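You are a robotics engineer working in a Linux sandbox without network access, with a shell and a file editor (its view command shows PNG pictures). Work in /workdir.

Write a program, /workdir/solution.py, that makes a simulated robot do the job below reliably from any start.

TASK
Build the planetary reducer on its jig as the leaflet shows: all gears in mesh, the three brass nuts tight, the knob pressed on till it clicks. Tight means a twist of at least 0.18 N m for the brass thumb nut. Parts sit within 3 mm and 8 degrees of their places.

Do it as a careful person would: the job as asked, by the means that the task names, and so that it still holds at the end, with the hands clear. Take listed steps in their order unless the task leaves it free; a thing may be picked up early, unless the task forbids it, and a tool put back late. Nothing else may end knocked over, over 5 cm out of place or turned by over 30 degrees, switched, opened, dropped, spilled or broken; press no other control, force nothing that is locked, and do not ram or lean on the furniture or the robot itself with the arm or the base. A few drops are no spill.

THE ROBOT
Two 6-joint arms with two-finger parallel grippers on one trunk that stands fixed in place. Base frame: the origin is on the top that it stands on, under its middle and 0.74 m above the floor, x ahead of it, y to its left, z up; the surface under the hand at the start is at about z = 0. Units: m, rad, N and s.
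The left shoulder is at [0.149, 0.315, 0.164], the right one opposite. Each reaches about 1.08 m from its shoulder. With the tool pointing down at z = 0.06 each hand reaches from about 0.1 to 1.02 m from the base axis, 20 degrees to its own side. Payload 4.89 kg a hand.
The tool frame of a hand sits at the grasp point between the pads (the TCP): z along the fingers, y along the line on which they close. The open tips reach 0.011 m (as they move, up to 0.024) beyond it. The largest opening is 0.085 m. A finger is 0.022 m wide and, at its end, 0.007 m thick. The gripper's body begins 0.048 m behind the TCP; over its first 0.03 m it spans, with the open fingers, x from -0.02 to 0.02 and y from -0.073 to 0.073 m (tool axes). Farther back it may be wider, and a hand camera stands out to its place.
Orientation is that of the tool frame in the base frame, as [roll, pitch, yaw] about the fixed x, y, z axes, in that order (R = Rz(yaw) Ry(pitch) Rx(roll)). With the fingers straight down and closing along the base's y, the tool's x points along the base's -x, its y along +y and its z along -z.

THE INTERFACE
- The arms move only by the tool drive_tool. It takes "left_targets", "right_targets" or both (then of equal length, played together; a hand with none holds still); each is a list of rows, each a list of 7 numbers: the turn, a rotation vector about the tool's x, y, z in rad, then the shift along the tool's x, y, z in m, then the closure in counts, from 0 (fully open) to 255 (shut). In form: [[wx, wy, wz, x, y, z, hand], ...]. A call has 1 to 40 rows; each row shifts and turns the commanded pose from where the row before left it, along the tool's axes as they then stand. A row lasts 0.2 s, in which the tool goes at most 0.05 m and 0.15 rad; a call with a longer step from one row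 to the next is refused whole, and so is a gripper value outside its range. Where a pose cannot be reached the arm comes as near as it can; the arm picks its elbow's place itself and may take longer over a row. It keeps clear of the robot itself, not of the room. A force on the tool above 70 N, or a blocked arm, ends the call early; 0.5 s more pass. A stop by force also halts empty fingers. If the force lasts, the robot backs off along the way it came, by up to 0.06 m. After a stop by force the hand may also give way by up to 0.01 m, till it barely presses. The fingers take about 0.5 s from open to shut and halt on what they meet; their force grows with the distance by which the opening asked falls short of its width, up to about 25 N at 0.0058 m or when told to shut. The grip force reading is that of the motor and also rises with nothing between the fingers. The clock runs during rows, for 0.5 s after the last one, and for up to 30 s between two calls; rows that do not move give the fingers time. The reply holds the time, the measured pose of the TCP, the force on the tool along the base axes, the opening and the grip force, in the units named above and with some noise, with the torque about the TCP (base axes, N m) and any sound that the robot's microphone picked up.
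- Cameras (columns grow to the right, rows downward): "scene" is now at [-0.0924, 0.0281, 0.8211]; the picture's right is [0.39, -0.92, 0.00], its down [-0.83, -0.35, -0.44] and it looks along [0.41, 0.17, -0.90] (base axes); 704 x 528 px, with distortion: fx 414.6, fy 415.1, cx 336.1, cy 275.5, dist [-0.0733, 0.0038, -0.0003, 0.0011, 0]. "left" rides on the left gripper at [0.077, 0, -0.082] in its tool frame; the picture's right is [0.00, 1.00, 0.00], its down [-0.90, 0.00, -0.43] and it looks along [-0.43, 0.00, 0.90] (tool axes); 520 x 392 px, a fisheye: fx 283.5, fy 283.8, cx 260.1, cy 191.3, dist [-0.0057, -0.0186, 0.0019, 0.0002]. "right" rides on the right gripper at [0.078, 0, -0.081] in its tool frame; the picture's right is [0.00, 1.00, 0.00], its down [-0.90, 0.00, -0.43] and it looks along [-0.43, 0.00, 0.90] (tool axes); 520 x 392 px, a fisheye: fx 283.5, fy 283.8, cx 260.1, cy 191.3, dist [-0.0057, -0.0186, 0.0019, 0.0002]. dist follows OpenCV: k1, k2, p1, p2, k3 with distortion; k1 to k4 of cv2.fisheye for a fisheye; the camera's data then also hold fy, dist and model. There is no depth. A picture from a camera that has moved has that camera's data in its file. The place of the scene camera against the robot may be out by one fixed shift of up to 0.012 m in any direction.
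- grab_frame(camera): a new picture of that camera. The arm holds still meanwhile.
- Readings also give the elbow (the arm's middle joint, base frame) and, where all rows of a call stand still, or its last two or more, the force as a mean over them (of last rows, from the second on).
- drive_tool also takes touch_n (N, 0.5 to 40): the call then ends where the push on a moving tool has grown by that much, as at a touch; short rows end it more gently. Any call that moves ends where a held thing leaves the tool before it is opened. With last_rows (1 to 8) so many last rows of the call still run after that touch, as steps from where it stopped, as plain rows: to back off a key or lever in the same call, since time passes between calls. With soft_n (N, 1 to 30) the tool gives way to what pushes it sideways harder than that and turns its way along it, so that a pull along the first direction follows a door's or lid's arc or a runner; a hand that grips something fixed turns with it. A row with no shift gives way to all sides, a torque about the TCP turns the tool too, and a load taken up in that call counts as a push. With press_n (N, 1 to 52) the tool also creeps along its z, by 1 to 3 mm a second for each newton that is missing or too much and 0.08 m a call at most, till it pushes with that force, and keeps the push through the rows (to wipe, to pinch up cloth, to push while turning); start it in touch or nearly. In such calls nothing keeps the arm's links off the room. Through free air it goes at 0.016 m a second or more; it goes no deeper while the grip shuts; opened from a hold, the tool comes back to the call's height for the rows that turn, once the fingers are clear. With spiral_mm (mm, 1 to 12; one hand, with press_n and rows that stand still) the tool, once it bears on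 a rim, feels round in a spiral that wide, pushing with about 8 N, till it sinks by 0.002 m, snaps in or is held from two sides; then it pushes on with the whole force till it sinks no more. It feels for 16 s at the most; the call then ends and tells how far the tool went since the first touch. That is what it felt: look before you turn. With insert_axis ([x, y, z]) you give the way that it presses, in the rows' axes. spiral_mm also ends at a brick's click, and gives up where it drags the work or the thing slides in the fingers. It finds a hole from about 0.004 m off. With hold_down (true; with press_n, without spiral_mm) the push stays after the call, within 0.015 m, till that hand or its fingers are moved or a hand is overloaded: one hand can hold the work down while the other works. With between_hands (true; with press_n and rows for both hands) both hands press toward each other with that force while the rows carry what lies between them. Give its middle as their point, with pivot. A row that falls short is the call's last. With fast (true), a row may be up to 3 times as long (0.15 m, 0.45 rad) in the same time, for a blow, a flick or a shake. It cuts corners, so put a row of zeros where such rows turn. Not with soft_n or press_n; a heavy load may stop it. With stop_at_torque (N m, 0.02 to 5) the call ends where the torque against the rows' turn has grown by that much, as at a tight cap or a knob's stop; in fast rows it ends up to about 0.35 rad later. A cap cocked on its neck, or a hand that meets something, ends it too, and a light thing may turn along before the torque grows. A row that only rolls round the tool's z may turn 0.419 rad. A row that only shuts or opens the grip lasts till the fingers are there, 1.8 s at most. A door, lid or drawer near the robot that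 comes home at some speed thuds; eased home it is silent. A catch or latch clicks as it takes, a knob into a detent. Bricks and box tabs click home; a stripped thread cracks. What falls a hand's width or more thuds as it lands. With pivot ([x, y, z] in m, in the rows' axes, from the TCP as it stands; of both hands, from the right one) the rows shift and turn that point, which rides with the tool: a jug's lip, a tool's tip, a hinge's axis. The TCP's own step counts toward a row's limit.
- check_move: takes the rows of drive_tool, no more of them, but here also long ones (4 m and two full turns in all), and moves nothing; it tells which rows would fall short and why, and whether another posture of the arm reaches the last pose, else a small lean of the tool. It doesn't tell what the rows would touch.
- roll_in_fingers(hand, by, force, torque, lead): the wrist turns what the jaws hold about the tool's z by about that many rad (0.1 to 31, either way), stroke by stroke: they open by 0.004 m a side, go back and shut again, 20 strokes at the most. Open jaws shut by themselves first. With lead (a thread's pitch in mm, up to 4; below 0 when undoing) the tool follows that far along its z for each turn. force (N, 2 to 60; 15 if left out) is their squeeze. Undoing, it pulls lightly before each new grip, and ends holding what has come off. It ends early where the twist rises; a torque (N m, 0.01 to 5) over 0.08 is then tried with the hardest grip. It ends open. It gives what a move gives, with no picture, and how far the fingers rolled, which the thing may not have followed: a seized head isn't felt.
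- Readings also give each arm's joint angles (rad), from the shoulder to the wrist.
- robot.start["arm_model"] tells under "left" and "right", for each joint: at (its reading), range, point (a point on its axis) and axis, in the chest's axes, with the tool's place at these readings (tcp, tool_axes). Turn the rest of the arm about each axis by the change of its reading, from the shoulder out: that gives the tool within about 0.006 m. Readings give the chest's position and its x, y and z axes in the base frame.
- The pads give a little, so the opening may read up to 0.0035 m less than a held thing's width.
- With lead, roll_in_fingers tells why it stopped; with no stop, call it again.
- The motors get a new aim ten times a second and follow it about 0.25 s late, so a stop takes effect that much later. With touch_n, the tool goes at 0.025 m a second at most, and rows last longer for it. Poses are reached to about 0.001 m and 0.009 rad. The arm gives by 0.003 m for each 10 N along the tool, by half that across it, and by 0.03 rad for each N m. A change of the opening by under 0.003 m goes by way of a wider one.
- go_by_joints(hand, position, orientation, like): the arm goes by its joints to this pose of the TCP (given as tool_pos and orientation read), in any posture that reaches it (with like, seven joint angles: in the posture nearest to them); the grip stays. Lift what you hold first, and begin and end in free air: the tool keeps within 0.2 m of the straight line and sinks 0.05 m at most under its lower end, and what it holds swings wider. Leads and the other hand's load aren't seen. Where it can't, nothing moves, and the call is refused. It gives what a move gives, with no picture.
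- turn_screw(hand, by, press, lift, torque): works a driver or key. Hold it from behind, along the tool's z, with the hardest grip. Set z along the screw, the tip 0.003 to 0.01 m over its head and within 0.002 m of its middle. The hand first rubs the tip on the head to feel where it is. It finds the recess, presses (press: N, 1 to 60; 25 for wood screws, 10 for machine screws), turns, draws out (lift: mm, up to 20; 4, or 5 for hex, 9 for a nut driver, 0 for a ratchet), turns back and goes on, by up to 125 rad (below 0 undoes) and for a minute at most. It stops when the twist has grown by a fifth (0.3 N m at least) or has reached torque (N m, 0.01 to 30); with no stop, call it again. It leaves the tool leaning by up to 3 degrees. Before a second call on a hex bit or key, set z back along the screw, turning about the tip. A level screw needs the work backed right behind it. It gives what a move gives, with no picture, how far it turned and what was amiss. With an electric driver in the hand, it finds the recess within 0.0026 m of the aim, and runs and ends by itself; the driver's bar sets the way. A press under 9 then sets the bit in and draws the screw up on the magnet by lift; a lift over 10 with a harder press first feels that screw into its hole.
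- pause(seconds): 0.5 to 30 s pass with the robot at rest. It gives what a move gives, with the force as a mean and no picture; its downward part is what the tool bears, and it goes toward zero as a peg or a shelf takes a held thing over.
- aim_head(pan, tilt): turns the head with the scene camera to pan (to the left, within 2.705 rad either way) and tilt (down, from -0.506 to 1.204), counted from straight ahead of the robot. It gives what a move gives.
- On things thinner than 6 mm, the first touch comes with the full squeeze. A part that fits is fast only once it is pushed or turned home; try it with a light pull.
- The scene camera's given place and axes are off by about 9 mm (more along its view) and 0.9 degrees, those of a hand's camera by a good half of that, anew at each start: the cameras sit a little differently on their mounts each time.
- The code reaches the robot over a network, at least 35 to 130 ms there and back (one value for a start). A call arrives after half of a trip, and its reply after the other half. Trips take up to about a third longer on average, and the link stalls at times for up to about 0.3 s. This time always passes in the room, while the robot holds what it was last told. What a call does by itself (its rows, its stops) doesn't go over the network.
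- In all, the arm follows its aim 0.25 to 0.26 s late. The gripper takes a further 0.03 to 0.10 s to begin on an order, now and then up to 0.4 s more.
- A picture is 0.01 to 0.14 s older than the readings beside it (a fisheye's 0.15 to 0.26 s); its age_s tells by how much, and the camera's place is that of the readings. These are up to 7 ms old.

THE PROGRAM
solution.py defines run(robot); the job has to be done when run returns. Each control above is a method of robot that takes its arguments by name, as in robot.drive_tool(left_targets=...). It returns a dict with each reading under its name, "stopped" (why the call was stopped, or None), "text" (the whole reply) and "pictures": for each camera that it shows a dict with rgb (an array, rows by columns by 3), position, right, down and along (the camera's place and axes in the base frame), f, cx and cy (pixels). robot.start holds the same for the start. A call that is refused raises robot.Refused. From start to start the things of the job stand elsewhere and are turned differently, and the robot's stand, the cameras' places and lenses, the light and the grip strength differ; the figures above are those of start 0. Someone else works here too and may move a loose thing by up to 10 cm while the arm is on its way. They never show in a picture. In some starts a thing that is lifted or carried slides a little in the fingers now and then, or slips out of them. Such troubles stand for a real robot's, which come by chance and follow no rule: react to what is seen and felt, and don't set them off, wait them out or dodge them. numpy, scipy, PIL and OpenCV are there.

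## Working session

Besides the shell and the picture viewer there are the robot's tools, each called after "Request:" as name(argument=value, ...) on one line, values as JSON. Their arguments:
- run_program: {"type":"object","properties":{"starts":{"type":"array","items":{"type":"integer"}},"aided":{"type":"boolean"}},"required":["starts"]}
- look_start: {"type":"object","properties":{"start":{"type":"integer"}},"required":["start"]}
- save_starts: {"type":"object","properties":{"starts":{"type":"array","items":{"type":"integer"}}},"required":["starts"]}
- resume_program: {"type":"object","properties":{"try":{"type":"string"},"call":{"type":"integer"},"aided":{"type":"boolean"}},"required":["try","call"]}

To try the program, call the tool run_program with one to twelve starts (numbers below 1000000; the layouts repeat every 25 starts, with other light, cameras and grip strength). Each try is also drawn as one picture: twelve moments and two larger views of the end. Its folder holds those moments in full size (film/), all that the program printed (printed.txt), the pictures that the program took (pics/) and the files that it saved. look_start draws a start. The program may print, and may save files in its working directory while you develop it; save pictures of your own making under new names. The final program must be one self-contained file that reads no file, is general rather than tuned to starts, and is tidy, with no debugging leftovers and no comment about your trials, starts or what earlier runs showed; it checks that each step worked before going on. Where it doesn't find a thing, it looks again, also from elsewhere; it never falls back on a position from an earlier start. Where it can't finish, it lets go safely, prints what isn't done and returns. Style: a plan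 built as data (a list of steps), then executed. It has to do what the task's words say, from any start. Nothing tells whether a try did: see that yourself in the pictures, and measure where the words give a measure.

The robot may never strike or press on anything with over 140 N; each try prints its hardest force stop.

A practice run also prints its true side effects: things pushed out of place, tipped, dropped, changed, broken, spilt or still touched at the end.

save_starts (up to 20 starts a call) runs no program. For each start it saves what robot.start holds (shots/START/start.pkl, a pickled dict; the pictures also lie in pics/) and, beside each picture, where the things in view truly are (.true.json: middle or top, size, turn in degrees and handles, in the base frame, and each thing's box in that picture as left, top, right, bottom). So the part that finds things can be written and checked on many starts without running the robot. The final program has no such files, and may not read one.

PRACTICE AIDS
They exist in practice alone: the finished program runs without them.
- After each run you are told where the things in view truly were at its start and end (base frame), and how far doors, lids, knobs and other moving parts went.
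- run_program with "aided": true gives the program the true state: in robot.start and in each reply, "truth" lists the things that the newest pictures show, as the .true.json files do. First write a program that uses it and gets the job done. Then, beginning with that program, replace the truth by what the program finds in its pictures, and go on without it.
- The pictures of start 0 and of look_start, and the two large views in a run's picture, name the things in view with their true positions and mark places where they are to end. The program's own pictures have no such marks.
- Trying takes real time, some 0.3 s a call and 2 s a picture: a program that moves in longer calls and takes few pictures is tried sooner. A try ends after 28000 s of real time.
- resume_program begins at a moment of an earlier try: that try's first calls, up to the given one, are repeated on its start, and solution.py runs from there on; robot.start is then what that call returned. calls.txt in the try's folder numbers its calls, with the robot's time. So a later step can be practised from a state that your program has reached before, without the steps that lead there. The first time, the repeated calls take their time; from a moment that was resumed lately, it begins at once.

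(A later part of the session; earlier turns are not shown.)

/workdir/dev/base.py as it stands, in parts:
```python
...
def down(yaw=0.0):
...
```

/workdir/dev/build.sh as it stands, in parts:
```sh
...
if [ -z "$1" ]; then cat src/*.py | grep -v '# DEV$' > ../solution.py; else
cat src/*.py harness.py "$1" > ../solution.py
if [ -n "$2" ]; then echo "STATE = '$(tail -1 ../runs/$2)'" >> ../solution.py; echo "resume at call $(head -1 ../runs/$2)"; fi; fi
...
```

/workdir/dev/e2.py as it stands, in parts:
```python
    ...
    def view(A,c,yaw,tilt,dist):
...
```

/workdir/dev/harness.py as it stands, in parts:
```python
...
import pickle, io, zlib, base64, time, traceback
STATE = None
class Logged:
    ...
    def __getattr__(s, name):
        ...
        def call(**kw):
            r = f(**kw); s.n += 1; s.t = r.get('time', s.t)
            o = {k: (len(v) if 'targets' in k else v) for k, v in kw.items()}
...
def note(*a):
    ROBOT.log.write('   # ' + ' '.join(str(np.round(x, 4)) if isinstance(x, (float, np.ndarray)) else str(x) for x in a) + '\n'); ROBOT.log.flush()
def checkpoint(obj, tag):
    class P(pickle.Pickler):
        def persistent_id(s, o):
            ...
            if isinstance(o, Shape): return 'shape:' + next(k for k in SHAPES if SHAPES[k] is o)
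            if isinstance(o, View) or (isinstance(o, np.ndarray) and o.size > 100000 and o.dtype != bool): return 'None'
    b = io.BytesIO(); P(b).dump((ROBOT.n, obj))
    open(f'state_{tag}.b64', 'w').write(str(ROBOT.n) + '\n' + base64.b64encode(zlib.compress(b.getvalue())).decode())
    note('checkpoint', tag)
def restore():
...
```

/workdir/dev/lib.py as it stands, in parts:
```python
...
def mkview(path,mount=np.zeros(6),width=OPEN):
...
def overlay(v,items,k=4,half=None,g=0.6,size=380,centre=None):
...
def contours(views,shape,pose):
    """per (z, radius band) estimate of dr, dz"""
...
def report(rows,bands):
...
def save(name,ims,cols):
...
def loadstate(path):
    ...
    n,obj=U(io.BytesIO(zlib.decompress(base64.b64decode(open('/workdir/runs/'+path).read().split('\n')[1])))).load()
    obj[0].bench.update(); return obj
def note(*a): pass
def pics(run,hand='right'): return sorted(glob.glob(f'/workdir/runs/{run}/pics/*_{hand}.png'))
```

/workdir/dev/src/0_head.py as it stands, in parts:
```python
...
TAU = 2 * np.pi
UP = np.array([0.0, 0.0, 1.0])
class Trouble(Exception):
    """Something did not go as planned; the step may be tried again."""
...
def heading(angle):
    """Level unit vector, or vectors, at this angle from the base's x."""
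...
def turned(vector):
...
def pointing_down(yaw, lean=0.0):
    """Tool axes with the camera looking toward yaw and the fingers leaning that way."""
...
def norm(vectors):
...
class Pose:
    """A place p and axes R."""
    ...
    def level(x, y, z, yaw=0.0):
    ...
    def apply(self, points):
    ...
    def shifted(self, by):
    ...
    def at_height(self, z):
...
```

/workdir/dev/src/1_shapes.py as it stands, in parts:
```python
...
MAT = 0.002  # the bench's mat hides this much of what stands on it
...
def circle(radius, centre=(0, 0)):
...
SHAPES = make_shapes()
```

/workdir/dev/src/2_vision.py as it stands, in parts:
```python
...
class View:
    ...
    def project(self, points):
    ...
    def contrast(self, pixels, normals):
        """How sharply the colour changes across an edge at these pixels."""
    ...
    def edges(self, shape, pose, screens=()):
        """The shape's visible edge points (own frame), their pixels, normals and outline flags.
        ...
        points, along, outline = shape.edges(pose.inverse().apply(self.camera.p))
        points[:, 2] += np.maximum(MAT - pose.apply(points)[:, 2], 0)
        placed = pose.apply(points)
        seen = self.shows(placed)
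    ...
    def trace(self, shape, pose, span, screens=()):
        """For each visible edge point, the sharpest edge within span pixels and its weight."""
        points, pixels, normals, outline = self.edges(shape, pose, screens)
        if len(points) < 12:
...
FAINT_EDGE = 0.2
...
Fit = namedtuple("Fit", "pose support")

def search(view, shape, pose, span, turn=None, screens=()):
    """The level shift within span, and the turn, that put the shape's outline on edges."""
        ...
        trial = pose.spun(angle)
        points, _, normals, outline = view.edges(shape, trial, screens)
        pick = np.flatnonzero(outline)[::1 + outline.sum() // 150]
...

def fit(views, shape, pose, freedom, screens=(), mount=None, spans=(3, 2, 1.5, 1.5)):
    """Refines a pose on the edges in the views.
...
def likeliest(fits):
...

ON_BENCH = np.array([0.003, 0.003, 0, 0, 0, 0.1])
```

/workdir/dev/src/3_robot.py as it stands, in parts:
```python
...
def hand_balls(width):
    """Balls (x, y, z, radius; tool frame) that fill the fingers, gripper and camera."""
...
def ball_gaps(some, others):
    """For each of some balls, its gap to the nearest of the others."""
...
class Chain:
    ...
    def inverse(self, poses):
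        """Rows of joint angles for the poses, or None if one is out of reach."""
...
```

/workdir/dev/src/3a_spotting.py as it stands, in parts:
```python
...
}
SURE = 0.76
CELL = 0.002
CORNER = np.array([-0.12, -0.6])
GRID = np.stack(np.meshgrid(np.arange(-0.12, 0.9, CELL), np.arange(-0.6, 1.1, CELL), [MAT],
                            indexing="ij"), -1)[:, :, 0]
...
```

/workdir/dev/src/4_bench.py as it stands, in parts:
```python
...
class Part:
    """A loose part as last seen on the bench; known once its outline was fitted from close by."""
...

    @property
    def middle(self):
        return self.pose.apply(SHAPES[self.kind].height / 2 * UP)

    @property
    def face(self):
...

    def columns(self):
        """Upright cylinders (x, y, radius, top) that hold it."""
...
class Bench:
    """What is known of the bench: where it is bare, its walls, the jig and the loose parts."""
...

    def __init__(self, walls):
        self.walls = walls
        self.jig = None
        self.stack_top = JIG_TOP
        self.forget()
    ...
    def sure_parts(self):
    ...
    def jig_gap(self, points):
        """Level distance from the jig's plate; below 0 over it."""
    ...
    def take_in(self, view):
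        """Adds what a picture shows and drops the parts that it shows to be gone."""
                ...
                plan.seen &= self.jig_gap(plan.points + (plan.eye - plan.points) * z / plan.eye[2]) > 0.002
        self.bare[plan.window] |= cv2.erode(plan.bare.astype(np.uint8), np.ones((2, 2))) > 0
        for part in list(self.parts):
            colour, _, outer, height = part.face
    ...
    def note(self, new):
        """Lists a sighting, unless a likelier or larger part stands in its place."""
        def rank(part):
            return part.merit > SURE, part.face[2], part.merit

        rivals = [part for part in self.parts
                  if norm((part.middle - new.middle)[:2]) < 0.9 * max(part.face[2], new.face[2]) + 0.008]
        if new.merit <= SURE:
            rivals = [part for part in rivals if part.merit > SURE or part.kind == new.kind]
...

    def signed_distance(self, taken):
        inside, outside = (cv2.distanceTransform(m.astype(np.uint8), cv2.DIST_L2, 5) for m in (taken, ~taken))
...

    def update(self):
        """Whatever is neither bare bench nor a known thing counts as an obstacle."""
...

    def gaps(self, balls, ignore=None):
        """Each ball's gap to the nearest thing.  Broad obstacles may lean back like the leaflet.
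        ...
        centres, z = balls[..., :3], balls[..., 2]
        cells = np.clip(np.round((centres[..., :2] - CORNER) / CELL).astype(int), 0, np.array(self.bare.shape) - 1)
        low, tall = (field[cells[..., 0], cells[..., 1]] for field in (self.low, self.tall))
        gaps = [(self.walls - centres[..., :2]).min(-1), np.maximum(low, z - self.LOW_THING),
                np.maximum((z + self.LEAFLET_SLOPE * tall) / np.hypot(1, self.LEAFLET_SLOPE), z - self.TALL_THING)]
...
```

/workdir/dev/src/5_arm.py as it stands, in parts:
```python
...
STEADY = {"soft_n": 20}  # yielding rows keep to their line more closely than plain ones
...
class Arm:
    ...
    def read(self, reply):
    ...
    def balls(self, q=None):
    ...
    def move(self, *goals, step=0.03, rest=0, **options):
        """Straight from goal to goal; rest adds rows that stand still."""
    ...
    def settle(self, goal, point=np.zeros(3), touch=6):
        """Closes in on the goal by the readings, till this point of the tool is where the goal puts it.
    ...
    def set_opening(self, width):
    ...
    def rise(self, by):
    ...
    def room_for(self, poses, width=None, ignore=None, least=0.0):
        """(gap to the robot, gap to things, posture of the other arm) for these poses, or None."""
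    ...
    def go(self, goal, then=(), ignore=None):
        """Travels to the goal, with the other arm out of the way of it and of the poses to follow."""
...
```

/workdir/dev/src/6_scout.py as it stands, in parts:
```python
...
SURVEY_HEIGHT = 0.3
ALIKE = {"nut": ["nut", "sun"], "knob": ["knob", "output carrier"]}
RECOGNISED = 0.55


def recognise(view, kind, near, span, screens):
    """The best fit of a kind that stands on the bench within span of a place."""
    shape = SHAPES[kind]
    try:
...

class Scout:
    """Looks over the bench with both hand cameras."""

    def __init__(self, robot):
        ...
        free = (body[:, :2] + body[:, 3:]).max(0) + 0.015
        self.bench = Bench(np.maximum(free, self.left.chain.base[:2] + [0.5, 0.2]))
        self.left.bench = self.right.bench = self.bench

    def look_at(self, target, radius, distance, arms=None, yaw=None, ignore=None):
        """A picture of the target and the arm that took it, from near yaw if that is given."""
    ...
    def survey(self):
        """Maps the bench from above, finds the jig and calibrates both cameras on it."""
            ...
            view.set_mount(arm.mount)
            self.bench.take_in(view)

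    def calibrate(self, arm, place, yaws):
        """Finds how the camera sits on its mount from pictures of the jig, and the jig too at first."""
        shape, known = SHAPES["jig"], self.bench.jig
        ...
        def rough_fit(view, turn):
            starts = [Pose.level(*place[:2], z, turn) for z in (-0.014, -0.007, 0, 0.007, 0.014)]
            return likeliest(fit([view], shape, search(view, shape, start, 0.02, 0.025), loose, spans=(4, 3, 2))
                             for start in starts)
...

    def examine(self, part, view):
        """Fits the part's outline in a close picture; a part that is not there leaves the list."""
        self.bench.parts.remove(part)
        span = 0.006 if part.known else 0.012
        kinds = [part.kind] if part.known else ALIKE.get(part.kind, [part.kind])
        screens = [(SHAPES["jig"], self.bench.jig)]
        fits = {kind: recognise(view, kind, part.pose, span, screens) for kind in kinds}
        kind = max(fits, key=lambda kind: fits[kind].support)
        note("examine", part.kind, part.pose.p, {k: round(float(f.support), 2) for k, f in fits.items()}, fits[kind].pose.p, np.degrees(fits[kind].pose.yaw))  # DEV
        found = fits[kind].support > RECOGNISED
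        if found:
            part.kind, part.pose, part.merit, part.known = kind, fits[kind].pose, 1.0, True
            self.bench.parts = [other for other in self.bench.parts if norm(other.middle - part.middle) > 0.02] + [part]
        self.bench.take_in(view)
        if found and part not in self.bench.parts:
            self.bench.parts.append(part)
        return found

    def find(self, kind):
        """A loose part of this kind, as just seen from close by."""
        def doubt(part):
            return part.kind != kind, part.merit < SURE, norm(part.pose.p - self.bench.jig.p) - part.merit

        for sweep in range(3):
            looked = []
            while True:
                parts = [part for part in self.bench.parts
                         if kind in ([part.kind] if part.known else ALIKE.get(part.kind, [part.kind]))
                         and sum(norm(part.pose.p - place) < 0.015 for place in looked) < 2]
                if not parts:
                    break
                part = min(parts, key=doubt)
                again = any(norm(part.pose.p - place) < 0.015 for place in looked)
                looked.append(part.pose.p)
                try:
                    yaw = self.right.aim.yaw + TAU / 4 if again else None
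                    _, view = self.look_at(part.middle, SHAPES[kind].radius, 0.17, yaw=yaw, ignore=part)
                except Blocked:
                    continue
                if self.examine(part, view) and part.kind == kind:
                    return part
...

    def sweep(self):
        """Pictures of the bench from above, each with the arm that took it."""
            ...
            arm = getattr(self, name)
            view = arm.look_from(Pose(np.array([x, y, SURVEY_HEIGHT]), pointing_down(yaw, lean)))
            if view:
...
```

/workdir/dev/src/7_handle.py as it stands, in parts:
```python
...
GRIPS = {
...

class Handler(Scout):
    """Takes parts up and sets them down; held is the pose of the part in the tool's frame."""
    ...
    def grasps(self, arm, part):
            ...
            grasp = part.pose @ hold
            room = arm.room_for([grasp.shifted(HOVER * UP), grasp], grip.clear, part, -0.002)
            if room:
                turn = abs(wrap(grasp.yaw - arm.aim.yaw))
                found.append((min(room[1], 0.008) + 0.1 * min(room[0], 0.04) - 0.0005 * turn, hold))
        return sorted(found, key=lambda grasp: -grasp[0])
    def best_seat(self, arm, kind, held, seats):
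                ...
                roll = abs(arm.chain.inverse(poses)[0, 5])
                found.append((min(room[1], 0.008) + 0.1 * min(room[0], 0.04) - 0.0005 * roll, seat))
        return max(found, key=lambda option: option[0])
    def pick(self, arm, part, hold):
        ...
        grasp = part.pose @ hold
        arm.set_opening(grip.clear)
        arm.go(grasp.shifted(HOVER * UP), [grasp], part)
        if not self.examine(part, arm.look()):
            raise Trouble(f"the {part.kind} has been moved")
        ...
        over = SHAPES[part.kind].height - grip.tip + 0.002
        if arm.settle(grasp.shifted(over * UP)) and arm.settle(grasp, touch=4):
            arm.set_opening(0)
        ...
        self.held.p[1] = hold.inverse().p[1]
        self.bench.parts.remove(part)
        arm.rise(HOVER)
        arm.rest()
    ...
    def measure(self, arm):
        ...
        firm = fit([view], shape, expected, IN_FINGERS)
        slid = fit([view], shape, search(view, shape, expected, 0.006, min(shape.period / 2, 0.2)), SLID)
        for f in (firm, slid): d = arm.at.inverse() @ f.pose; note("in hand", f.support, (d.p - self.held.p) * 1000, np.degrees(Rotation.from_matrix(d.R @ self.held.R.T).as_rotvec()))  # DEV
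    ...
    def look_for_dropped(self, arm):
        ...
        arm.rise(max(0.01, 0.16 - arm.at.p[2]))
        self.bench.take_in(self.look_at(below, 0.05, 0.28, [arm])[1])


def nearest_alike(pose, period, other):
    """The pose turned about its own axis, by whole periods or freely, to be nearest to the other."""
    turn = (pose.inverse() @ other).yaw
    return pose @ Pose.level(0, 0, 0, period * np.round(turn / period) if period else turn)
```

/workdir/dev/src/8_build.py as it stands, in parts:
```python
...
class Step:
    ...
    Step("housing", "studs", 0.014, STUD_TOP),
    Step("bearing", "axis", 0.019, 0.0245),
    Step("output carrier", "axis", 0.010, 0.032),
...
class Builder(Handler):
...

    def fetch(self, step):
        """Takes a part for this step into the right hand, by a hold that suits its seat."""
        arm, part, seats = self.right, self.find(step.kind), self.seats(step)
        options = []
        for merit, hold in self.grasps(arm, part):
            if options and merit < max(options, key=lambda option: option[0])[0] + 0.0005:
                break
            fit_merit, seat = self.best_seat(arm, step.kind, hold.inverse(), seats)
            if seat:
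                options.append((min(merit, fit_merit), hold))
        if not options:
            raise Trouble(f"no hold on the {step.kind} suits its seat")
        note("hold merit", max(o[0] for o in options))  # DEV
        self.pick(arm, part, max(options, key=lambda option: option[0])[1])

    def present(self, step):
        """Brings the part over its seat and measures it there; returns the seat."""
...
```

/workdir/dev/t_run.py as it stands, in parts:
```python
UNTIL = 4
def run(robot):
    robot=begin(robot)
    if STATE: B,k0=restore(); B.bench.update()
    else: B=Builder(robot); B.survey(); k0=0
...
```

View /workdir/v/a.png

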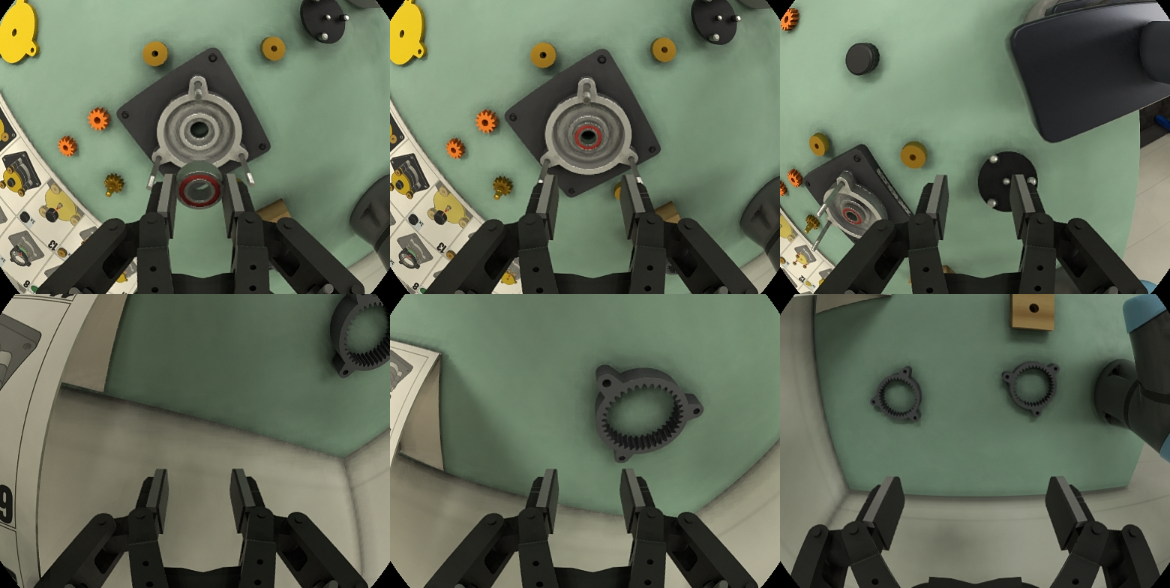

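```bash
cd /workdir/dev
python3 - <<'EOF'
p='src/2_vision.py'; s=open(p).read()
old=s[s.index('def search('):s.index('def fit(')]
new='''def spins(shape, pose, turn=None):
    """The pose turned about the shape's own axis, in small steps up to turn either way."""
    turn = shape.period / 2 if turn is None else turn
    count = 1 + 2 * int(np.ceil(turn * shape.radius / 0.0013))
    return [pose @ Pose.level(0, 0, 0, angle) for angle in np.linspace(-turn, turn, count)]


def search(view, shape, trials, span, screens=()):
    """The trial pose and level shift within span that put the shape's outline on edges."""
    step = 1.3 * norm(trials[0].p - view.camera.p) / view.picture["f"]
    grid = np.arange(-np.ceil(span / step), np.ceil(span / step) + 1) * step
    shifts = np.array([(x, y, 0) for x in grid for y in grid])
    best, best_score = trials[0], -1
    for trial in trials:
        points, pixels, normals, outline = view.edges(shape, trial, screens)
        pick = np.flatnonzero(outline)[::1 + outline.sum() // 150]
        if len(pick) < 12:
            continue
        sharp = view.contrast(view.project(trial.apply(points[pick]) + shifts[:, None]), normals[pick])
        scores = (sharp / (sharp + 4 * FAINT_EDGE)).mean(1)
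        if scores.max() > best_score:
            best, best_score = trial.shifted(shifts[scores.argmax()]), scores.max()
    return best


'''.replace('points, pixels, normals','points, _, normals')
s=s.replace(old,new)
s=s.replace('''ON_BENCH = np.array([0.003, 0.003, 0, 0, 0, 0.1])
''','''ON_BENCH = np.array([0.003, 0.003, 0, 0, 0, 0.1])
TOPPLED = np.array([0.003, 0.003, 0.0005, 0.05, 0.05, 0.1])
RESTS = {"output carrier": (43,)}  # tilts, in degrees, at which a kind comes to rest when it falls over


def resting(shape, middle, tilt, toward):
    """The pose of a shape that lies on the bench with its axis tilted toward a heading."""
    axes = turned(toward * UP) @ turned([0, tilt, 0])
    origin = middle - axes[:, 2] * shape.height / 2
    return Pose(origin, axes).at_height(-(shape.rims[:, :3] @ axes[2]).min())


def recognise(view, kind, middle, span, screens):
    """The best fit of a kind that stands or lies on the bench within span of a place."""
    shape = SHAPES[kind]
    try:
        start = search(view, shape, spins(shape, Pose.level(*middle[:2], 0)), span, screens)
        fits = [fit([view], shape, start, ON_BENCH, screens)]
        for tilt in np.radians(RESTS.get(kind, ()) if fits[0].support < 0.8 else ()):
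            trials = [resting(shape, middle, tilt, toward) for toward in np.arange(36) * TAU / 36]
            start = search(view, shape, trials, span, screens)
            start = search(view, shape, spins(shape, start), 0.002, screens)
            fits.append(fit([view], shape, start, TOPPLED, screens, spans=(4, 3, 2, 1.5)))
    except Trouble:
        return Fit(None, 0.0)
    return likeliest(fits)
''')
s=s.replace('''        points[:, 2] += np.maximum(MAT - pose.apply(points)[:, 2], 0)
''','''        points += np.maximum(MAT - pose.apply(points)[:, 2:], 0) * pose.R[2]
''')
open(p,'w').write(s)
p='src/6_scout.py'; s=open(p).read()
old=s[s.index('\n\ndef recognise'):s.index('\n\nclass Scout')]
s=s.replace(old,'')
s=s.replace("search(view, shape, start, 0.02, 0.025)","search(view, shape, spins(shape, start, 0.02), 0.02)")
open(p,'w').write(s)
EOF
cat > /tmp/a.py <<'EOF'
from lib import *
B,k=loadstate('017_start7/state_2.b64'); b=B.bench
P=pics('017_start7'); ims=[]
for p in P[14:17]:
    v=mkview(p,B.right.mount,0.042); t=time.time()
    f=recognise(v,'output carrier',np.array([0.1067,0.0921,0]),0.016,[])
    print(os.path.basename(p),round(f.support,2),np.round(f.pose.apply(0.0185*UP),4),np.degrees(f.pose.tilt).round(1),np.degrees(np.arctan2(f.pose.R[1,2],f.pose.R[0,2])).round(1),round(time.time()-t,1))
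    ims.append(overlay(v,[(SHAPES['output carrier'],f.pose)],size=330))
save('a',ims,3)
EOF
./py /tmp/a.py
```

```text
125_right.png 0.88 [0.1025 0.1032 0.0184] 43.2 -84.5 2.0
127_right.png 0.92 [0.1021 0.1037 0.018 ] 43.3 -84.7 2.3
129_right.png 0.91 [0.1021 0.1043 0.0184] 42.6 -85.2 2.3
```

View /workdir/v/a.png

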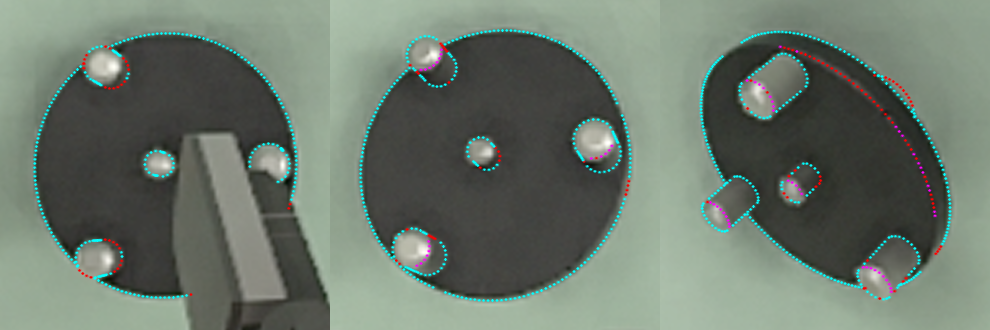

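```bash
cd /workdir/dev; python3 - <<'EOF'
p='src/4_bench.py'; s=open(p).read()
s=s.replace('''    def __init__(self, walls):
        self.walls = walls
        self.jig = None
''','''    def __init__(self, walls, feet):
        self.walls, self.feet = walls, feet
        self.jig, self.mapped = None, False
''')
s=s.replace('''        self.bare[plan.window] |= cv2.erode(plan.bare.astype(np.uint8), np.ones((2, 2))) > 0
''','''        bare = cv2.erode(plan.bare.astype(np.uint8), np.ones((2, 2))) > 0
        self.bare[plan.window] |= bare & (self.tall[plan.window] > 0) if self.mapped else bare
''')
s=s.replace('''        """Lists a sighting, unless a likelier or larger part stands in its place."""
        def rank(part):
            return part.merit > SURE, part.face[2], part.merit

''','''        """Lists a sighting, unless a likelier or larger part stands in its place."""
        def rank(part):
            return part.merit > SURE, part.face[2], part.merit

        if ball_gaps(np.array([[*new.pose.p, 0]]), self.feet)[0] < 0.015:
            return
''')
old=s[s.index('    def update(self):'):s.index('    def gaps(self')]
new='''    def clear(self, part):
        """Counts the bench under and just round a part as bare."""
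        shape = SHAPES[part.kind]
        reach = shape.radius + 0.004 + 0.2 * shape.height
        return norm(GRID[..., :2] - part.middle[:2]) < reach

    def take_away(self, part):
        self.parts.remove(part)
        self.bare |= self.clear(part)
        self.update()

    def update(self):
        """Whatever is neither bare bench nor a known thing counts as an obstacle.

        Once the bench is mapped the walls and the tall things stay, for a low view can see under them.
        """
        unknown = cv2.morphologyEx((~self.bare).astype(np.uint8), cv2.MORPH_CLOSE, np.ones((3, 3)))
        for part in self.sure_parts():
            self.paint(unknown, part, 0)
        if self.jig is not None:
            unknown[self.jig_gap(GRID) < 0.008] = 0
        self.unknown = cv2.morphologyEx(unknown, cv2.MORPH_OPEN, np.ones((5, 5))) > 0
        self.low = self.signed_distance(self.unknown)
        if self.mapped:
            return
        for axis in (0, 1):
            wide = np.flatnonzero(self.bare.sum(1 - axis) * CELL > 0.08)
            if len(wide):
                self.walls[axis] = max(self.walls[axis], CORNER[axis] + wide[-1] * CELL - 0.02)
        broad = cv2.morphologyEx(unknown, cv2.MORPH_CLOSE, np.ones((9, 9)))
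        broad = cv2.morphologyEx(broad, cv2.MORPH_OPEN, np.ones((55, 55)))
        broad[GRID[..., 0] < self.OWN_ROOM] = 0
        self.tall = self.signed_distance(broad > 0)

'''
new=new.replace(new[new.index('    def clear(self'):new.index('    def take_away')],'''    def paint(self, cells, part, value):
        """Sets the cells under and just round a part."""
        shape = SHAPES[part.kind]
        row, column = np.round((part.middle[:2] - CORNER) / CELL).astype(int).tolist()
        cv2.circle(cells.view(np.uint8), (column, row), int((shape.radius + 0.004 + 0.2 * shape.height) / CELL), value, -1)

''').replace("self.bare |= self.clear(part)","self.paint(self.bare, part, 1)")
s=s.replace(old,new)
s=s.replace('''        low, tall = (field[cells[..., 0], cells[..., 1]] for field in (self.low, self.tall))
''','''        low, tall = (field[cells[..., 0], cells[..., 1]] for field in (self.low, self.tall))
''')
open(p,'w').write(s.rstrip()+'\n')

p='src/6_scout.py'; s=open(p).read()
s=s.replace('''        self.bench = Bench(np.maximum(free, self.left.chain.base[:2] + [0.5, 0.2]))
''','''        feet = np.array([[*self.left.chain.base, 0.085], [*self.right.chain.base, 0.085], [0, 0, 0, 0.05]])
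        self.bench = Bench(np.maximum(free, self.left.chain.base[:2] + [0.5, 0.2]), feet)
''')
s=s.replace('''            self.bench.take_in(view)

    def calibrate''','''            self.bench.take_in(view)
        self.bench.mapped = True

    def calibrate''')
old=s[s.index('    def examine(self'):s.index('    def sweep(self')]
new='''    def examine(self, part, view):
        """Fits the part's outline in a close picture; a part that is not there leaves the list."""
        screens = [(SHAPES["jig"], self.bench.jig)]
        fits = {kind: recognise(view, kind, part.middle, 0.004 if part.known else 0.015, screens) for kind in part.may_be}
        kind = max(fits, key=lambda kind: fits[kind].support)
        found = fits[kind].support > RECOGNISED
        note("examine", part.kind, round(part.merit, 2), part.pose.p, {k: round(float(f.support), 2) for k, f in fits.items()}, *([fits[kind].pose.p, np.degrees([fits[kind].pose.yaw, fits[kind].pose.tilt])] if found else []))  # DEV
        self.bench.parts.remove(part)
        self.bench.take_in(view)
        if found:
            part.kind, part.pose, part.merit, part.known = kind, fits[kind].pose, 1.0, True
            self.bench.confirm(part)
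        return found

    def find(self, kind):
        """A loose part of this kind, as just seen from close by.  Looks from elsewhere till one turns up."""
        def doubt(part):
            unsure = max(0.0, SURE - part.merit)
            return tries(part) + 3 * unsure + 0.3 * (part.kind != kind) + 0.3 * norm(part.pose.p - self.bench.jig.p)

        def tries(part):
            return sum(norm(part.middle - place) < 0.02 for place in looked)

        looked = []
        for sweep in range(3):
            for _ in range(7):
                parts = [part for part in self.bench.parts if kind in part.may_be and tries(part) < 2
                         and part.merit > 0.5 - 0.08 * sweep and self.bench.tall_gap(part.pose.p) > -0.01]
                if not parts:
                    break
                part = min(parts, key=doubt)
                yaw = self.right.aim.yaw if tries(part) else None
                looked.append(part.middle)
                try:
                    _, view = self.look_at(part.middle, SHAPES[kind].radius, 0.17, yaw=yaw, ignore=part)
                    if not self.examine(part, view) and part.merit > SURE:
                        self.look_round(part.middle)
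                    elif part in self.bench.parts and part.kind == kind:
                        return part
                except Blocked:
                    continue
            if sweep < 2:
                self.sweep(0.04 * sweep)
        raise Trouble(f"no {kind} was found")

    def look_round(self, place):
        """Takes in the bench round a place from higher up."""
        self.bench.take_in(self.look_at(place * [1, 1, 0], 0.05, 0.3)[1])

'''
s=s.replace(old,new)
s=s.replace('''    def sweep(self):''','''    def sweep(self, aside=0.0):''').replace("np.array([x, y, SURVEY_HEIGHT]), pointing_down(yaw, lean)","np.array([x - aside, y + aside, SURVEY_HEIGHT]), pointing_down(yaw, lean)")
s=s.replace('''ALIKE = {"nut": ["nut", "sun"], "knob": ["knob", "output carrier"]}
RECOGNISED = 0.55
''','''RECOGNISED = 0.62
''')
open(p,'w').write(s)

p='src/4_bench.py'; s=open(p).read()
s=s.replace('''    def columns(self):''','''    @property
    def may_be(self):
        return [self.kind] if self.known else [self.kind, *ALIKE.get(self.kind, ())]

    def columns(self):''')
s=s.replace('''    def signed_distance(''','''    def confirm(self, part):
        """Lists a part whose outline was fitted, in the place of all sightings there."""
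        reach = max(0.02, 0.8 * part.face[2])
        self.parts = [other for other in self.parts if norm((other.middle - part.middle)[:2]) > reach] + [part]
        self.update()

    def cells(self, points):
        cells = np.clip(np.round((points[..., :2] - CORNER) / CELL).astype(int), 0, np.array(self.bare.shape) - 1)
        return cells[..., 0], cells[..., 1]

    def tall_gap(self, points):
        return self.tall[self.cells(points)]

    def signed_distance(''')
old=s[s.index("        cells = np.clip(np.round((centres"):s.index("        gaps = [(self.walls")]
s=s.replace(old,"        low, tall = self.low[self.cells(centres)], self.tall_gap(centres)\n")
open(p,'w').write(s)

p='src/3a_spotting.py'; s=open(p).read()
s=s.replace('''SURE = 0.76''','''ALIKE = {"nut": ["sun"], "knob": ["output carrier"]}
SURE = 0.76''')
open(p,'w').write(s)

p='src/7_handle.py'; s=open(p).read()
s=s.replace('''            room = arm.room_for([grasp.shifted(HOVER * UP), grasp], grip.clear, part, -0.002)
            if room:
''','''            balls = hand_balls(grip.width)
            if (grasp.apply(balls[:, :3])[:, 2] - balls[:, 3]).min() < 0 or abs(grasp.R[2, 1]) > 0.27:
                continue
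            room = arm.room_for([backed(grasp, HOVER), grasp], grip.clear, part, -0.002)
            if room:
''')
s=s.replace("found.append((min(room[1], 0.008) + 0.1 * min(room[0], 0.04) - 0.0005 * turn, hold))","found.append((roominess(room) - 0.0005 * turn - 0.005 * abs(grasp.R[2, 1]), hold))")
s=s.replace("found.append((min(room[1], 0.008) + 0.1 * min(room[0], 0.04) - 0.0005 * roll, seat))","found.append((roominess(room) - 0.0005 * roll, seat))")
s=s.replace('''class Handler(Scout):''','''def backed(tool, by):
    """The tool pose drawn back along its fingers."""
    return tool.shifted(-by * tool.R[:, 2])


def roominess(room):
    return min(room[1], 0.008) + 0.1 * min(room[0], 0.04)


def nearest_alike(pose, period, other):
    """The pose turned about its own axis, by whole periods or freely, to be nearest to the other."""
    turn = (pose.inverse() @ other).yaw
    return pose @ Pose.level(0, 0, 0, period * np.round(turn / period) if period else turn)


class Handler(Scout):''')
s=s[:s.rindex('\n\ndef nearest_alike')]
s=s.replace("arm.go(grasp.shifted(HOVER * UP), [grasp], part)","arm.go(backed(grasp, HOVER), [grasp], part)")
s=s.replace("arm.settle(grasp.shifted(over * UP))","arm.settle(backed(grasp, over))")
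s=s.replace('''            arm.set_opening(grip.clear)
            arm.rise(HOVER)
''','''            arm.set_opening(grip.clear)
            arm.settle(backed(grasp, HOVER))
''')
s=s.replace("        self.bench.parts.remove(part)\n        arm.rise(HOVER)","        self.bench.take_away(part)\n        arm.rise(HOVER)")
s=s.replace("search(view, shape, expected, 0.006, min(shape.period / 2, 0.2))","search(view, shape, spins(shape, expected, min(shape.period / 2, 0.1)), 0.006)")
s=s.replace('''        self.bench.take_in(self.look_at(below, 0.05, 0.28, [arm])[1])
''','''        self.look_round(below)

    def free_spot(self, arm, kind, held):
        """A pose on the bare bench, well within the right arm's reach, at which the arm can set the part down."""
        points = np.column_stack([GRID[::8, ::8].reshape(-1, 3), np.zeros(GRID[::8, ::8, 0].size)])
        room = np.minimum(self.bench.gaps(points), ball_gaps(points, self.bench.feet) - 0.04) - SHAPES[kind].radius
        reach = norm(points[:, :2] - self.right.chain.base[:2])
        cost = 0.1 * norm(points[:, :3] - arm.at.p) - np.minimum(room, 0.04)
        usable = np.flatnonzero((room > 0.008) & (reach > 0.35) & (reach < 0.8) & (points[:, 0] > 0.12))
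        for point in points[sorted(usable, key=lambda index: cost[index])[:60]]:
            for turn in sorted(np.arange(-6, 6) * TAU / 12, key=abs):
                spot = Pose.level(*point[:2], 0, (arm.at @ held).yaw + turn)
                goal = spot @ held.inverse()
                room = arm.room_for([goal.shifted(2 * HOVER * UP), goal], GRIPS[kind].clear, self.bench.jig)
                if room and room[1] > 0.006:
                    return spot
        raise Trouble(f"there is no free spot for the {kind}")

    def set_down(self, arm):
        """Stands the held part on a free spot."""
        spot = self.free_spot(arm, self.kind, self.held)
        arm.go((spot @ self.held.inverse()).shifted(HOVER * UP), [spot @ self.held.inverse()], self.bench.jig)
        self.measure(arm)
        goal = spot @ self.held.inverse()
        if arm.settle(goal.shifted(0.004 * UP), touch=4):
            arm.move(goal.shifted(-0.004 * UP), step=0.001, touch_n=2.5, **STEADY)
        self.let_go(arm)
        arm.rise(HOVER)
        self.bench.note(Part(self.kind, spot))
        self.bench.update()

    def relay(self, part):
        """Moves a part that lies far off or awkwardly to a free spot, with whichever arm can take it."""
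        for arm in (self.right, self.left):
            for _, hold in self.grasps(arm, part)[:1]:
                self.pick(arm, part, hold)
                self.set_down(arm)
                return
        raise Trouble(f"neither hand can take the {part.kind}")
''')
open(p,'w').write(s)

p='src/8_build.py'; s=open(p).read()
old=s[s.index("    def fetch(self"):s.index("    def present(self")]
new='''    def fetch(self, step):
        """Takes a part for this step into the right hand, by a hold that suits its seat."""
        for _ in range(3):
            part, best_merit, best = self.find(step.kind), 0.0, None
            for merit, hold in self.grasps(self.right, part):
                if merit > best_merit + 0.0005:
                    merit = min(merit, self.best_seat(self.right, step.kind, hold.inverse(), self.seats(step))[0])
                    if merit > best_merit:
                        best_merit, best = merit, hold
            note("hold merit", best_merit)  # DEV
            if best:
                return self.pick(self.right, part, best)
            self.relay(part)
        raise Trouble(f"no hold on the {step.kind} suits its seat")

'''
s=s.replace(old,new)
s=s.replace('Step("bearing", "axis", 0.019, 0.0245)','Step("bearing", "axis", 0.018, 0.0245)')
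open(p,'w').write(s)

p='harness.py'; s=open(p).read()
s=s.replace("if isinstance(o, View) or (isinstance(o, np.ndarray) and o.size > 100000 and o.dtype != bool): return 'None'","if isinstance(o, View) or (isinstance(o, np.ndarray) and o.size > 100000 and o.dtype != bool): return 'None'\n    obj[0].bench.tall_mask = obj[0].bench.tall < 0")
s=s.replace("    return obj\ndef begin","    b = obj[0].bench; b.tall = b.signed_distance(b.tall_mask); b.update()\n    return obj\ndef begin")
s=s.replace("r = f(**kw); s.n += 1;","if time.time() - T0 > LIMIT: raise SystemExit('dev time limit')\n            r = f(**kw); s.n += 1;")
s=s.replace("STATE = None","STATE, T0, LIMIT = None, time.time(), 1500")
s=s.replace("""' '.join(str(np.round(x, 4)) if isinstance(x, (float, np.ndarray)) else str(x) for x in a)""","""' '.join(np.array2string(np.asarray(x, float), precision=4 if np.abs(x).max() < 0.9 and np.size(x) > 1 else 2, suppress_small=True) if isinstance(x, (float, np.floating, np.ndarray)) else str(x) for x in a)""")
s=s.replace("note('checkpoint', tag)","note('checkpoint', tag, 'real', int(time.time() - T0))")
open(p,'w').write(s)
p='lib.py'; s=open(p).read()
s=s.replace("obj[0].bench.update(); return obj","b=obj[0].bench; b.tall=b.signed_distance(b.tall_mask); b.update(); return obj")
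open(p,'w').write(s)
EOF
sed -i 's/UNTIL = 4/UNTIL = 7/; s/B,k0=restore(); B.bench.update()/B,k0=restore()/' t_run.py; ./build.sh t_run.py
```

```text
1590 ../solution.py
```

Request:
run_program(starts=[7])

```text
start 7: the program ran to its end; ended at 367 s after 168 calls; force stops 0; side effects: pg planet0 is still touched; picture: runs/018_start7/film.png
truly, at the start (base frame, m): bearing housing middle [0.419, 0.248, 0.009], turned 155.0 degrees; ball bearing middle [0.188, 0.145, 0.007], turned -128.0 degrees; output carrier middle [0.109, 0.036, 0.019], turned 161.0 degrees; middle carrier middle [0.358, -0.304, 0.015], turned -1.0 degrees; sun gear middle [0.435, 0.088, 0.017], turned -108.0 degrees; reducer cover middle [0.422, -0.183, 0.004], turned 135.0 degrees; ring gear middle [0.533, 0.439, 0.01], turned -83.0 degrees; planet gear middle [0.388, 0.007, 0.006], turned -36.0 degrees; planet gear middle [0.313, -0.17, 0.006], turned -161.0 degrees; planet gear middle [0.457, 0.008, 0.006], turned 124.0 degrees; ring gear middle [0.282, 0.417, 0.01], turned -108.0 degrees; planet gear middle [0.255, -0.168, 0.006], turned 66.0 degrees; planet gear middle [0.428, -0.293, 0.006], turned 10.0 degrees; planet gear middle [0.246, -0.271, 0.006], turned -4.0 degrees; input knob middle [0.182, -0.062, 0.009], turned -138.0 degrees; brass thumb nut middle [0.297, 0.177, 0.008], turned -95.0 degrees
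truly, at the end (base frame, m): bearing housing middle [0.301, 0.08, 0.023], turned -90.0 degrees; ball bearing middle [0.294, 0.08, 0.025], turned -160.0 degrees; output carrier middle [0.293, 0.08, 0.029], turned 0.0 degrees; sun gear middle [0.435, 0.088, 0.017], turned -108.0 degrees; reducer cover middle [0.422, -0.183, 0.004], turned 135.0 degrees; ring gear middle [0.533, 0.439, 0.01], turned -83.0 degrees; planet gear middle [0.315, 0.079, 0.054], turned -31.0 degrees; planet gear middle [0.313, -0.17, 0.006], turned -161.0 degrees; planet gear middle [0.457, 0.008, 0.006], turned 124.0 degrees; ring gear middle [0.301, 0.08, 0.041], turned -90.0 degrees; planet gear middle [0.255, -0.168, 0.006], turned 66.0 degrees; planet gear middle [0.246, -0.271, 0.006], turned -4.0 degrees; input knob middle [0.182, -0.062, 0.009], turned -138.0 degrees; brass thumb nut middle [0.297, 0.177, 0.008], turned -95.0 degrees; brass thumb nut middle [0.18, 0.044, 0.008], turned -95.0 degrees; brass thumb nut middle [0.287, -0.013, 0.008], turned -140.0 degrees
4 the fingers missed the planet
stuck 4
```

```bash
cd /workdir/dev; ./lg 018 'STEP 2' 300 | grep -E '#|stopped' | grep -v 'checkpoint.*p\|hold merit' | cut -c1-150 | head -70
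```

```text
 # STEP 2 output carrier
 # examine output carrier 0.99 [0.1074 0.036 0. ] {'output carrier': 0.93} [0.1082 0.0355 0. ] [41.11 0. ]
 # examine output carrier 1. [0.1082 0.0355 0. ] {'output carrier': 0.89} [0.1087 0.0358 0. ] [41.43 0. ]
 # grip output carrier 0.06 [ 0.14 -0.24 41.8 ] [ 0. 0. 41.53]
 # in hand 0.89 [-0.1674 -0.0964 -0.0305] [ 0.0481 -0.2149 -0.0081]
 # in hand 0.9 [-0.5615 -0.1805 0.2537] [ 0.2519 -0.6581 -0.003 ]
 # in hand 0.87 [0.92 0.76 0.06] [ 0.0205 0.0897 -0.0304]
 # in hand 0.87 [ 1.1 0.77 -0.05] [-0.0108 0.3086 -0.0187]
 # aimed [-0.39 0.22 23.87] -0.02
 # pressed 20.37 [-0.6 -0.2 -1.2]
 # pressed 9.77 [-0.1 -0.1 3.6]
 # pressed 9.77 [-1.3 -1.4 3. ]
 # in [ 0.1088 0.6164 -0.2279] -0.08
 # check 0.88 [ 0.1712 0.1143 -0.488 ] [ 0.7444 -0.0366]
 # checkpoint 3 real 239
 # STEP 3 ring
 # examine ring 1. [0.275 0.4184 0. ] {'ring': 0.9} [0.2735 0.4187 0. ] [-17.38 0. ]
 # examine ring 1. [0.2735 0.4187 0. ] {'ring': 0.95} [0.2732 0.4189 0. ] [-17.35 0. ]
 # grip ring 0.01 [-0.85 38.95 32.92] [-0. 38.6 33.3]
 # in hand 0.94 [0.1032 0.5727 0.2871] [-0.1004 -0.2882 -0.1385]
 # in hand 0.93 [-0.0864 0.6817 0.5162] [-0.2019 -0.5145 -0.1258]
 # in hand 0.87 [-0.558 -0.0602 0.0025] [-0.0946 -0.0426 -0.0423]
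 # in hand 0.87 [-0.5919 -0.0359 0.0401] [-0.1497 -0.0798 -0.048 ]
 # aimed [ 0.59 0.16 56.24] -0.24
 # pressed 74.34 [ 0.3 -0.5 -0.3]
 # pressed 60.34 [-1.1 -1.1 -1.5]
 # pressed 47.54 [ 0.5 0.2 -0.5]
 # pressed 33.94 [0.2 0. 0.1]
 # pressed 30.76 [0.1 0.5 1.3]
 # pressed 30.66 [-0.5 0.1 2.7]
 # in [ 0.1867 0.4005 -0.341 ] -0.24
 # check 0.87 [-0.0283 -0.0119 -0.0226] [ 0.1568 -0.1641]
 # checkpoint 4 real 310
 # STEP 4 planet
 # examine planet 1. [0.3867 0.0077 0. ] {'planet': 0.97} [0.3875 0.007 0. ] [9.28 0. ]
 # examine planet 1. [0.3875 0.007 0. ] {'planet': 0.97} [0.3871 0.0072 0. ] [9.17 0. ]
 # grip planet 0. [-0.09 -0.05 30.9 ] [ 0. 0. 30.86]
 # TROUBLE the fingers missed the planet
 # examine planet 1. [0.3871 0.0072 0. ] {'planet': 0.04}
 # examine planet 0.99 [ 0.3618 -0.0563 0. ] {'planet': 0.99} [ 0.3633 -0.058 0. ] [-5.07 0. ]
 # examine planet 1. [ 0.3633 -0.058 0. ] {'planet': 0.98} [ 0.3632 -0.0576 0. ] [-5.13 0. ]
 # grip planet 0.03 [-0.3 0.43 31. ] [ 0. 0. 30.86]
 # in hand 0.87 [-0.3323 0.3695 0.1285] [-0.0072 0.0005 -0.066 ]
 # in hand 1. [-2.84 0.55 3.21] [-0.3512 -0.3665 -0.2384]
 # in hand 0.97 [ 0.017 -0.0029 -0.063 ] [0.0057 0.004 0.0283]
 # in hand 0.96 [ 0.93 -0.06 -1.23] [0.157 0.0731 0.1219]
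 # aimed [-0.33 -0.35 14.22] -0.37
 # pressed 44.82 [0.5 0.4 2. ]
 # pressed 44.72 [ 0.9 -0.3 2.6]
 # in [-0.33 -0.35 7.52] -0.37
```

```bash
cd /workdir/dev; cat > /tmp/a.py <<'EOF'
from lib import *
B,k,seat=loadstate('018_start7/state_4p.b64')
P=pics('018_start7'); print([os.path.basename(p) for p in P[-6:]]); S=SHAPES['planet']
held=Pose(np.array([-0.63,0.37,31.1])/1000,B.held.R); ims=[]
for p in P[-3:-1]:
    v=mkview(p,B.right.mount,0.026)
    for fr in (IN_FINGERS,SLID):
        f=fit([v],S,v.tool@held,fr); ims.append(overlay(v,[(S,f.pose)],size=300)); print(round(f.support,2),np.round((v.tool.inverse()@f.pose).p*1000,2))
    report(contours([v],S,v.tool@held),[0,6,10.5,12.5,14])
save('a',ims,4)
EOF
./py /tmp/a.py
```

```text
['178_right.png', '180_right.png', '184_right.png', '192_right.png', '194_right.png', '199_right.png']
0.93 [-0.23  0.23 31.25]
1.0 [-2.29  0.33 33.93]
   z=0.0 r 10.5-12.5: n=16 grow -0.24 dz -0.58 res 0.17
   z=0.0 r 12.5-14: n=21 grow -0.03 dz -0.19 res 0.19
   z=12.0 r 0-6: n=30 grow -0.11 dz -0.72 res 0.16
   z=12.0 r 6-10.5: n=40 grow -0.16 dz -0.76 res 0.26
   z=12.0 r 10.5-12.5: n=59 grow -0.10 dz -0.80 res 0.28
   z=12.0 r 12.5-14: n=50 grow -0.12 dz -0.67 res 0.26
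0.95 [-0.08  0.24 31.22]
0.97 [-1.17  0.24 32.66]
   z=0.0 r 10.5-12.5: n=16 grow +0.05 dz -0.51 res 0.08
   z=0.0 r 12.5-14: n=21 grow +0.18 dz -0.37 res 0.16
   z=12.0 r 0-6: n=30 grow -0.12 dz -0.75 res 0.17
   z=12.0 r 6-10.5: n=41 grow -0.14 dz -0.80 res 0.21
   z=12.0 r 10.5-12.5: n=60 grow -0.03 dz -0.90 res 0.26
   z=12.0 r 12.5-14: n=50 grow -0.05 dz -0.82 res 0.23
```

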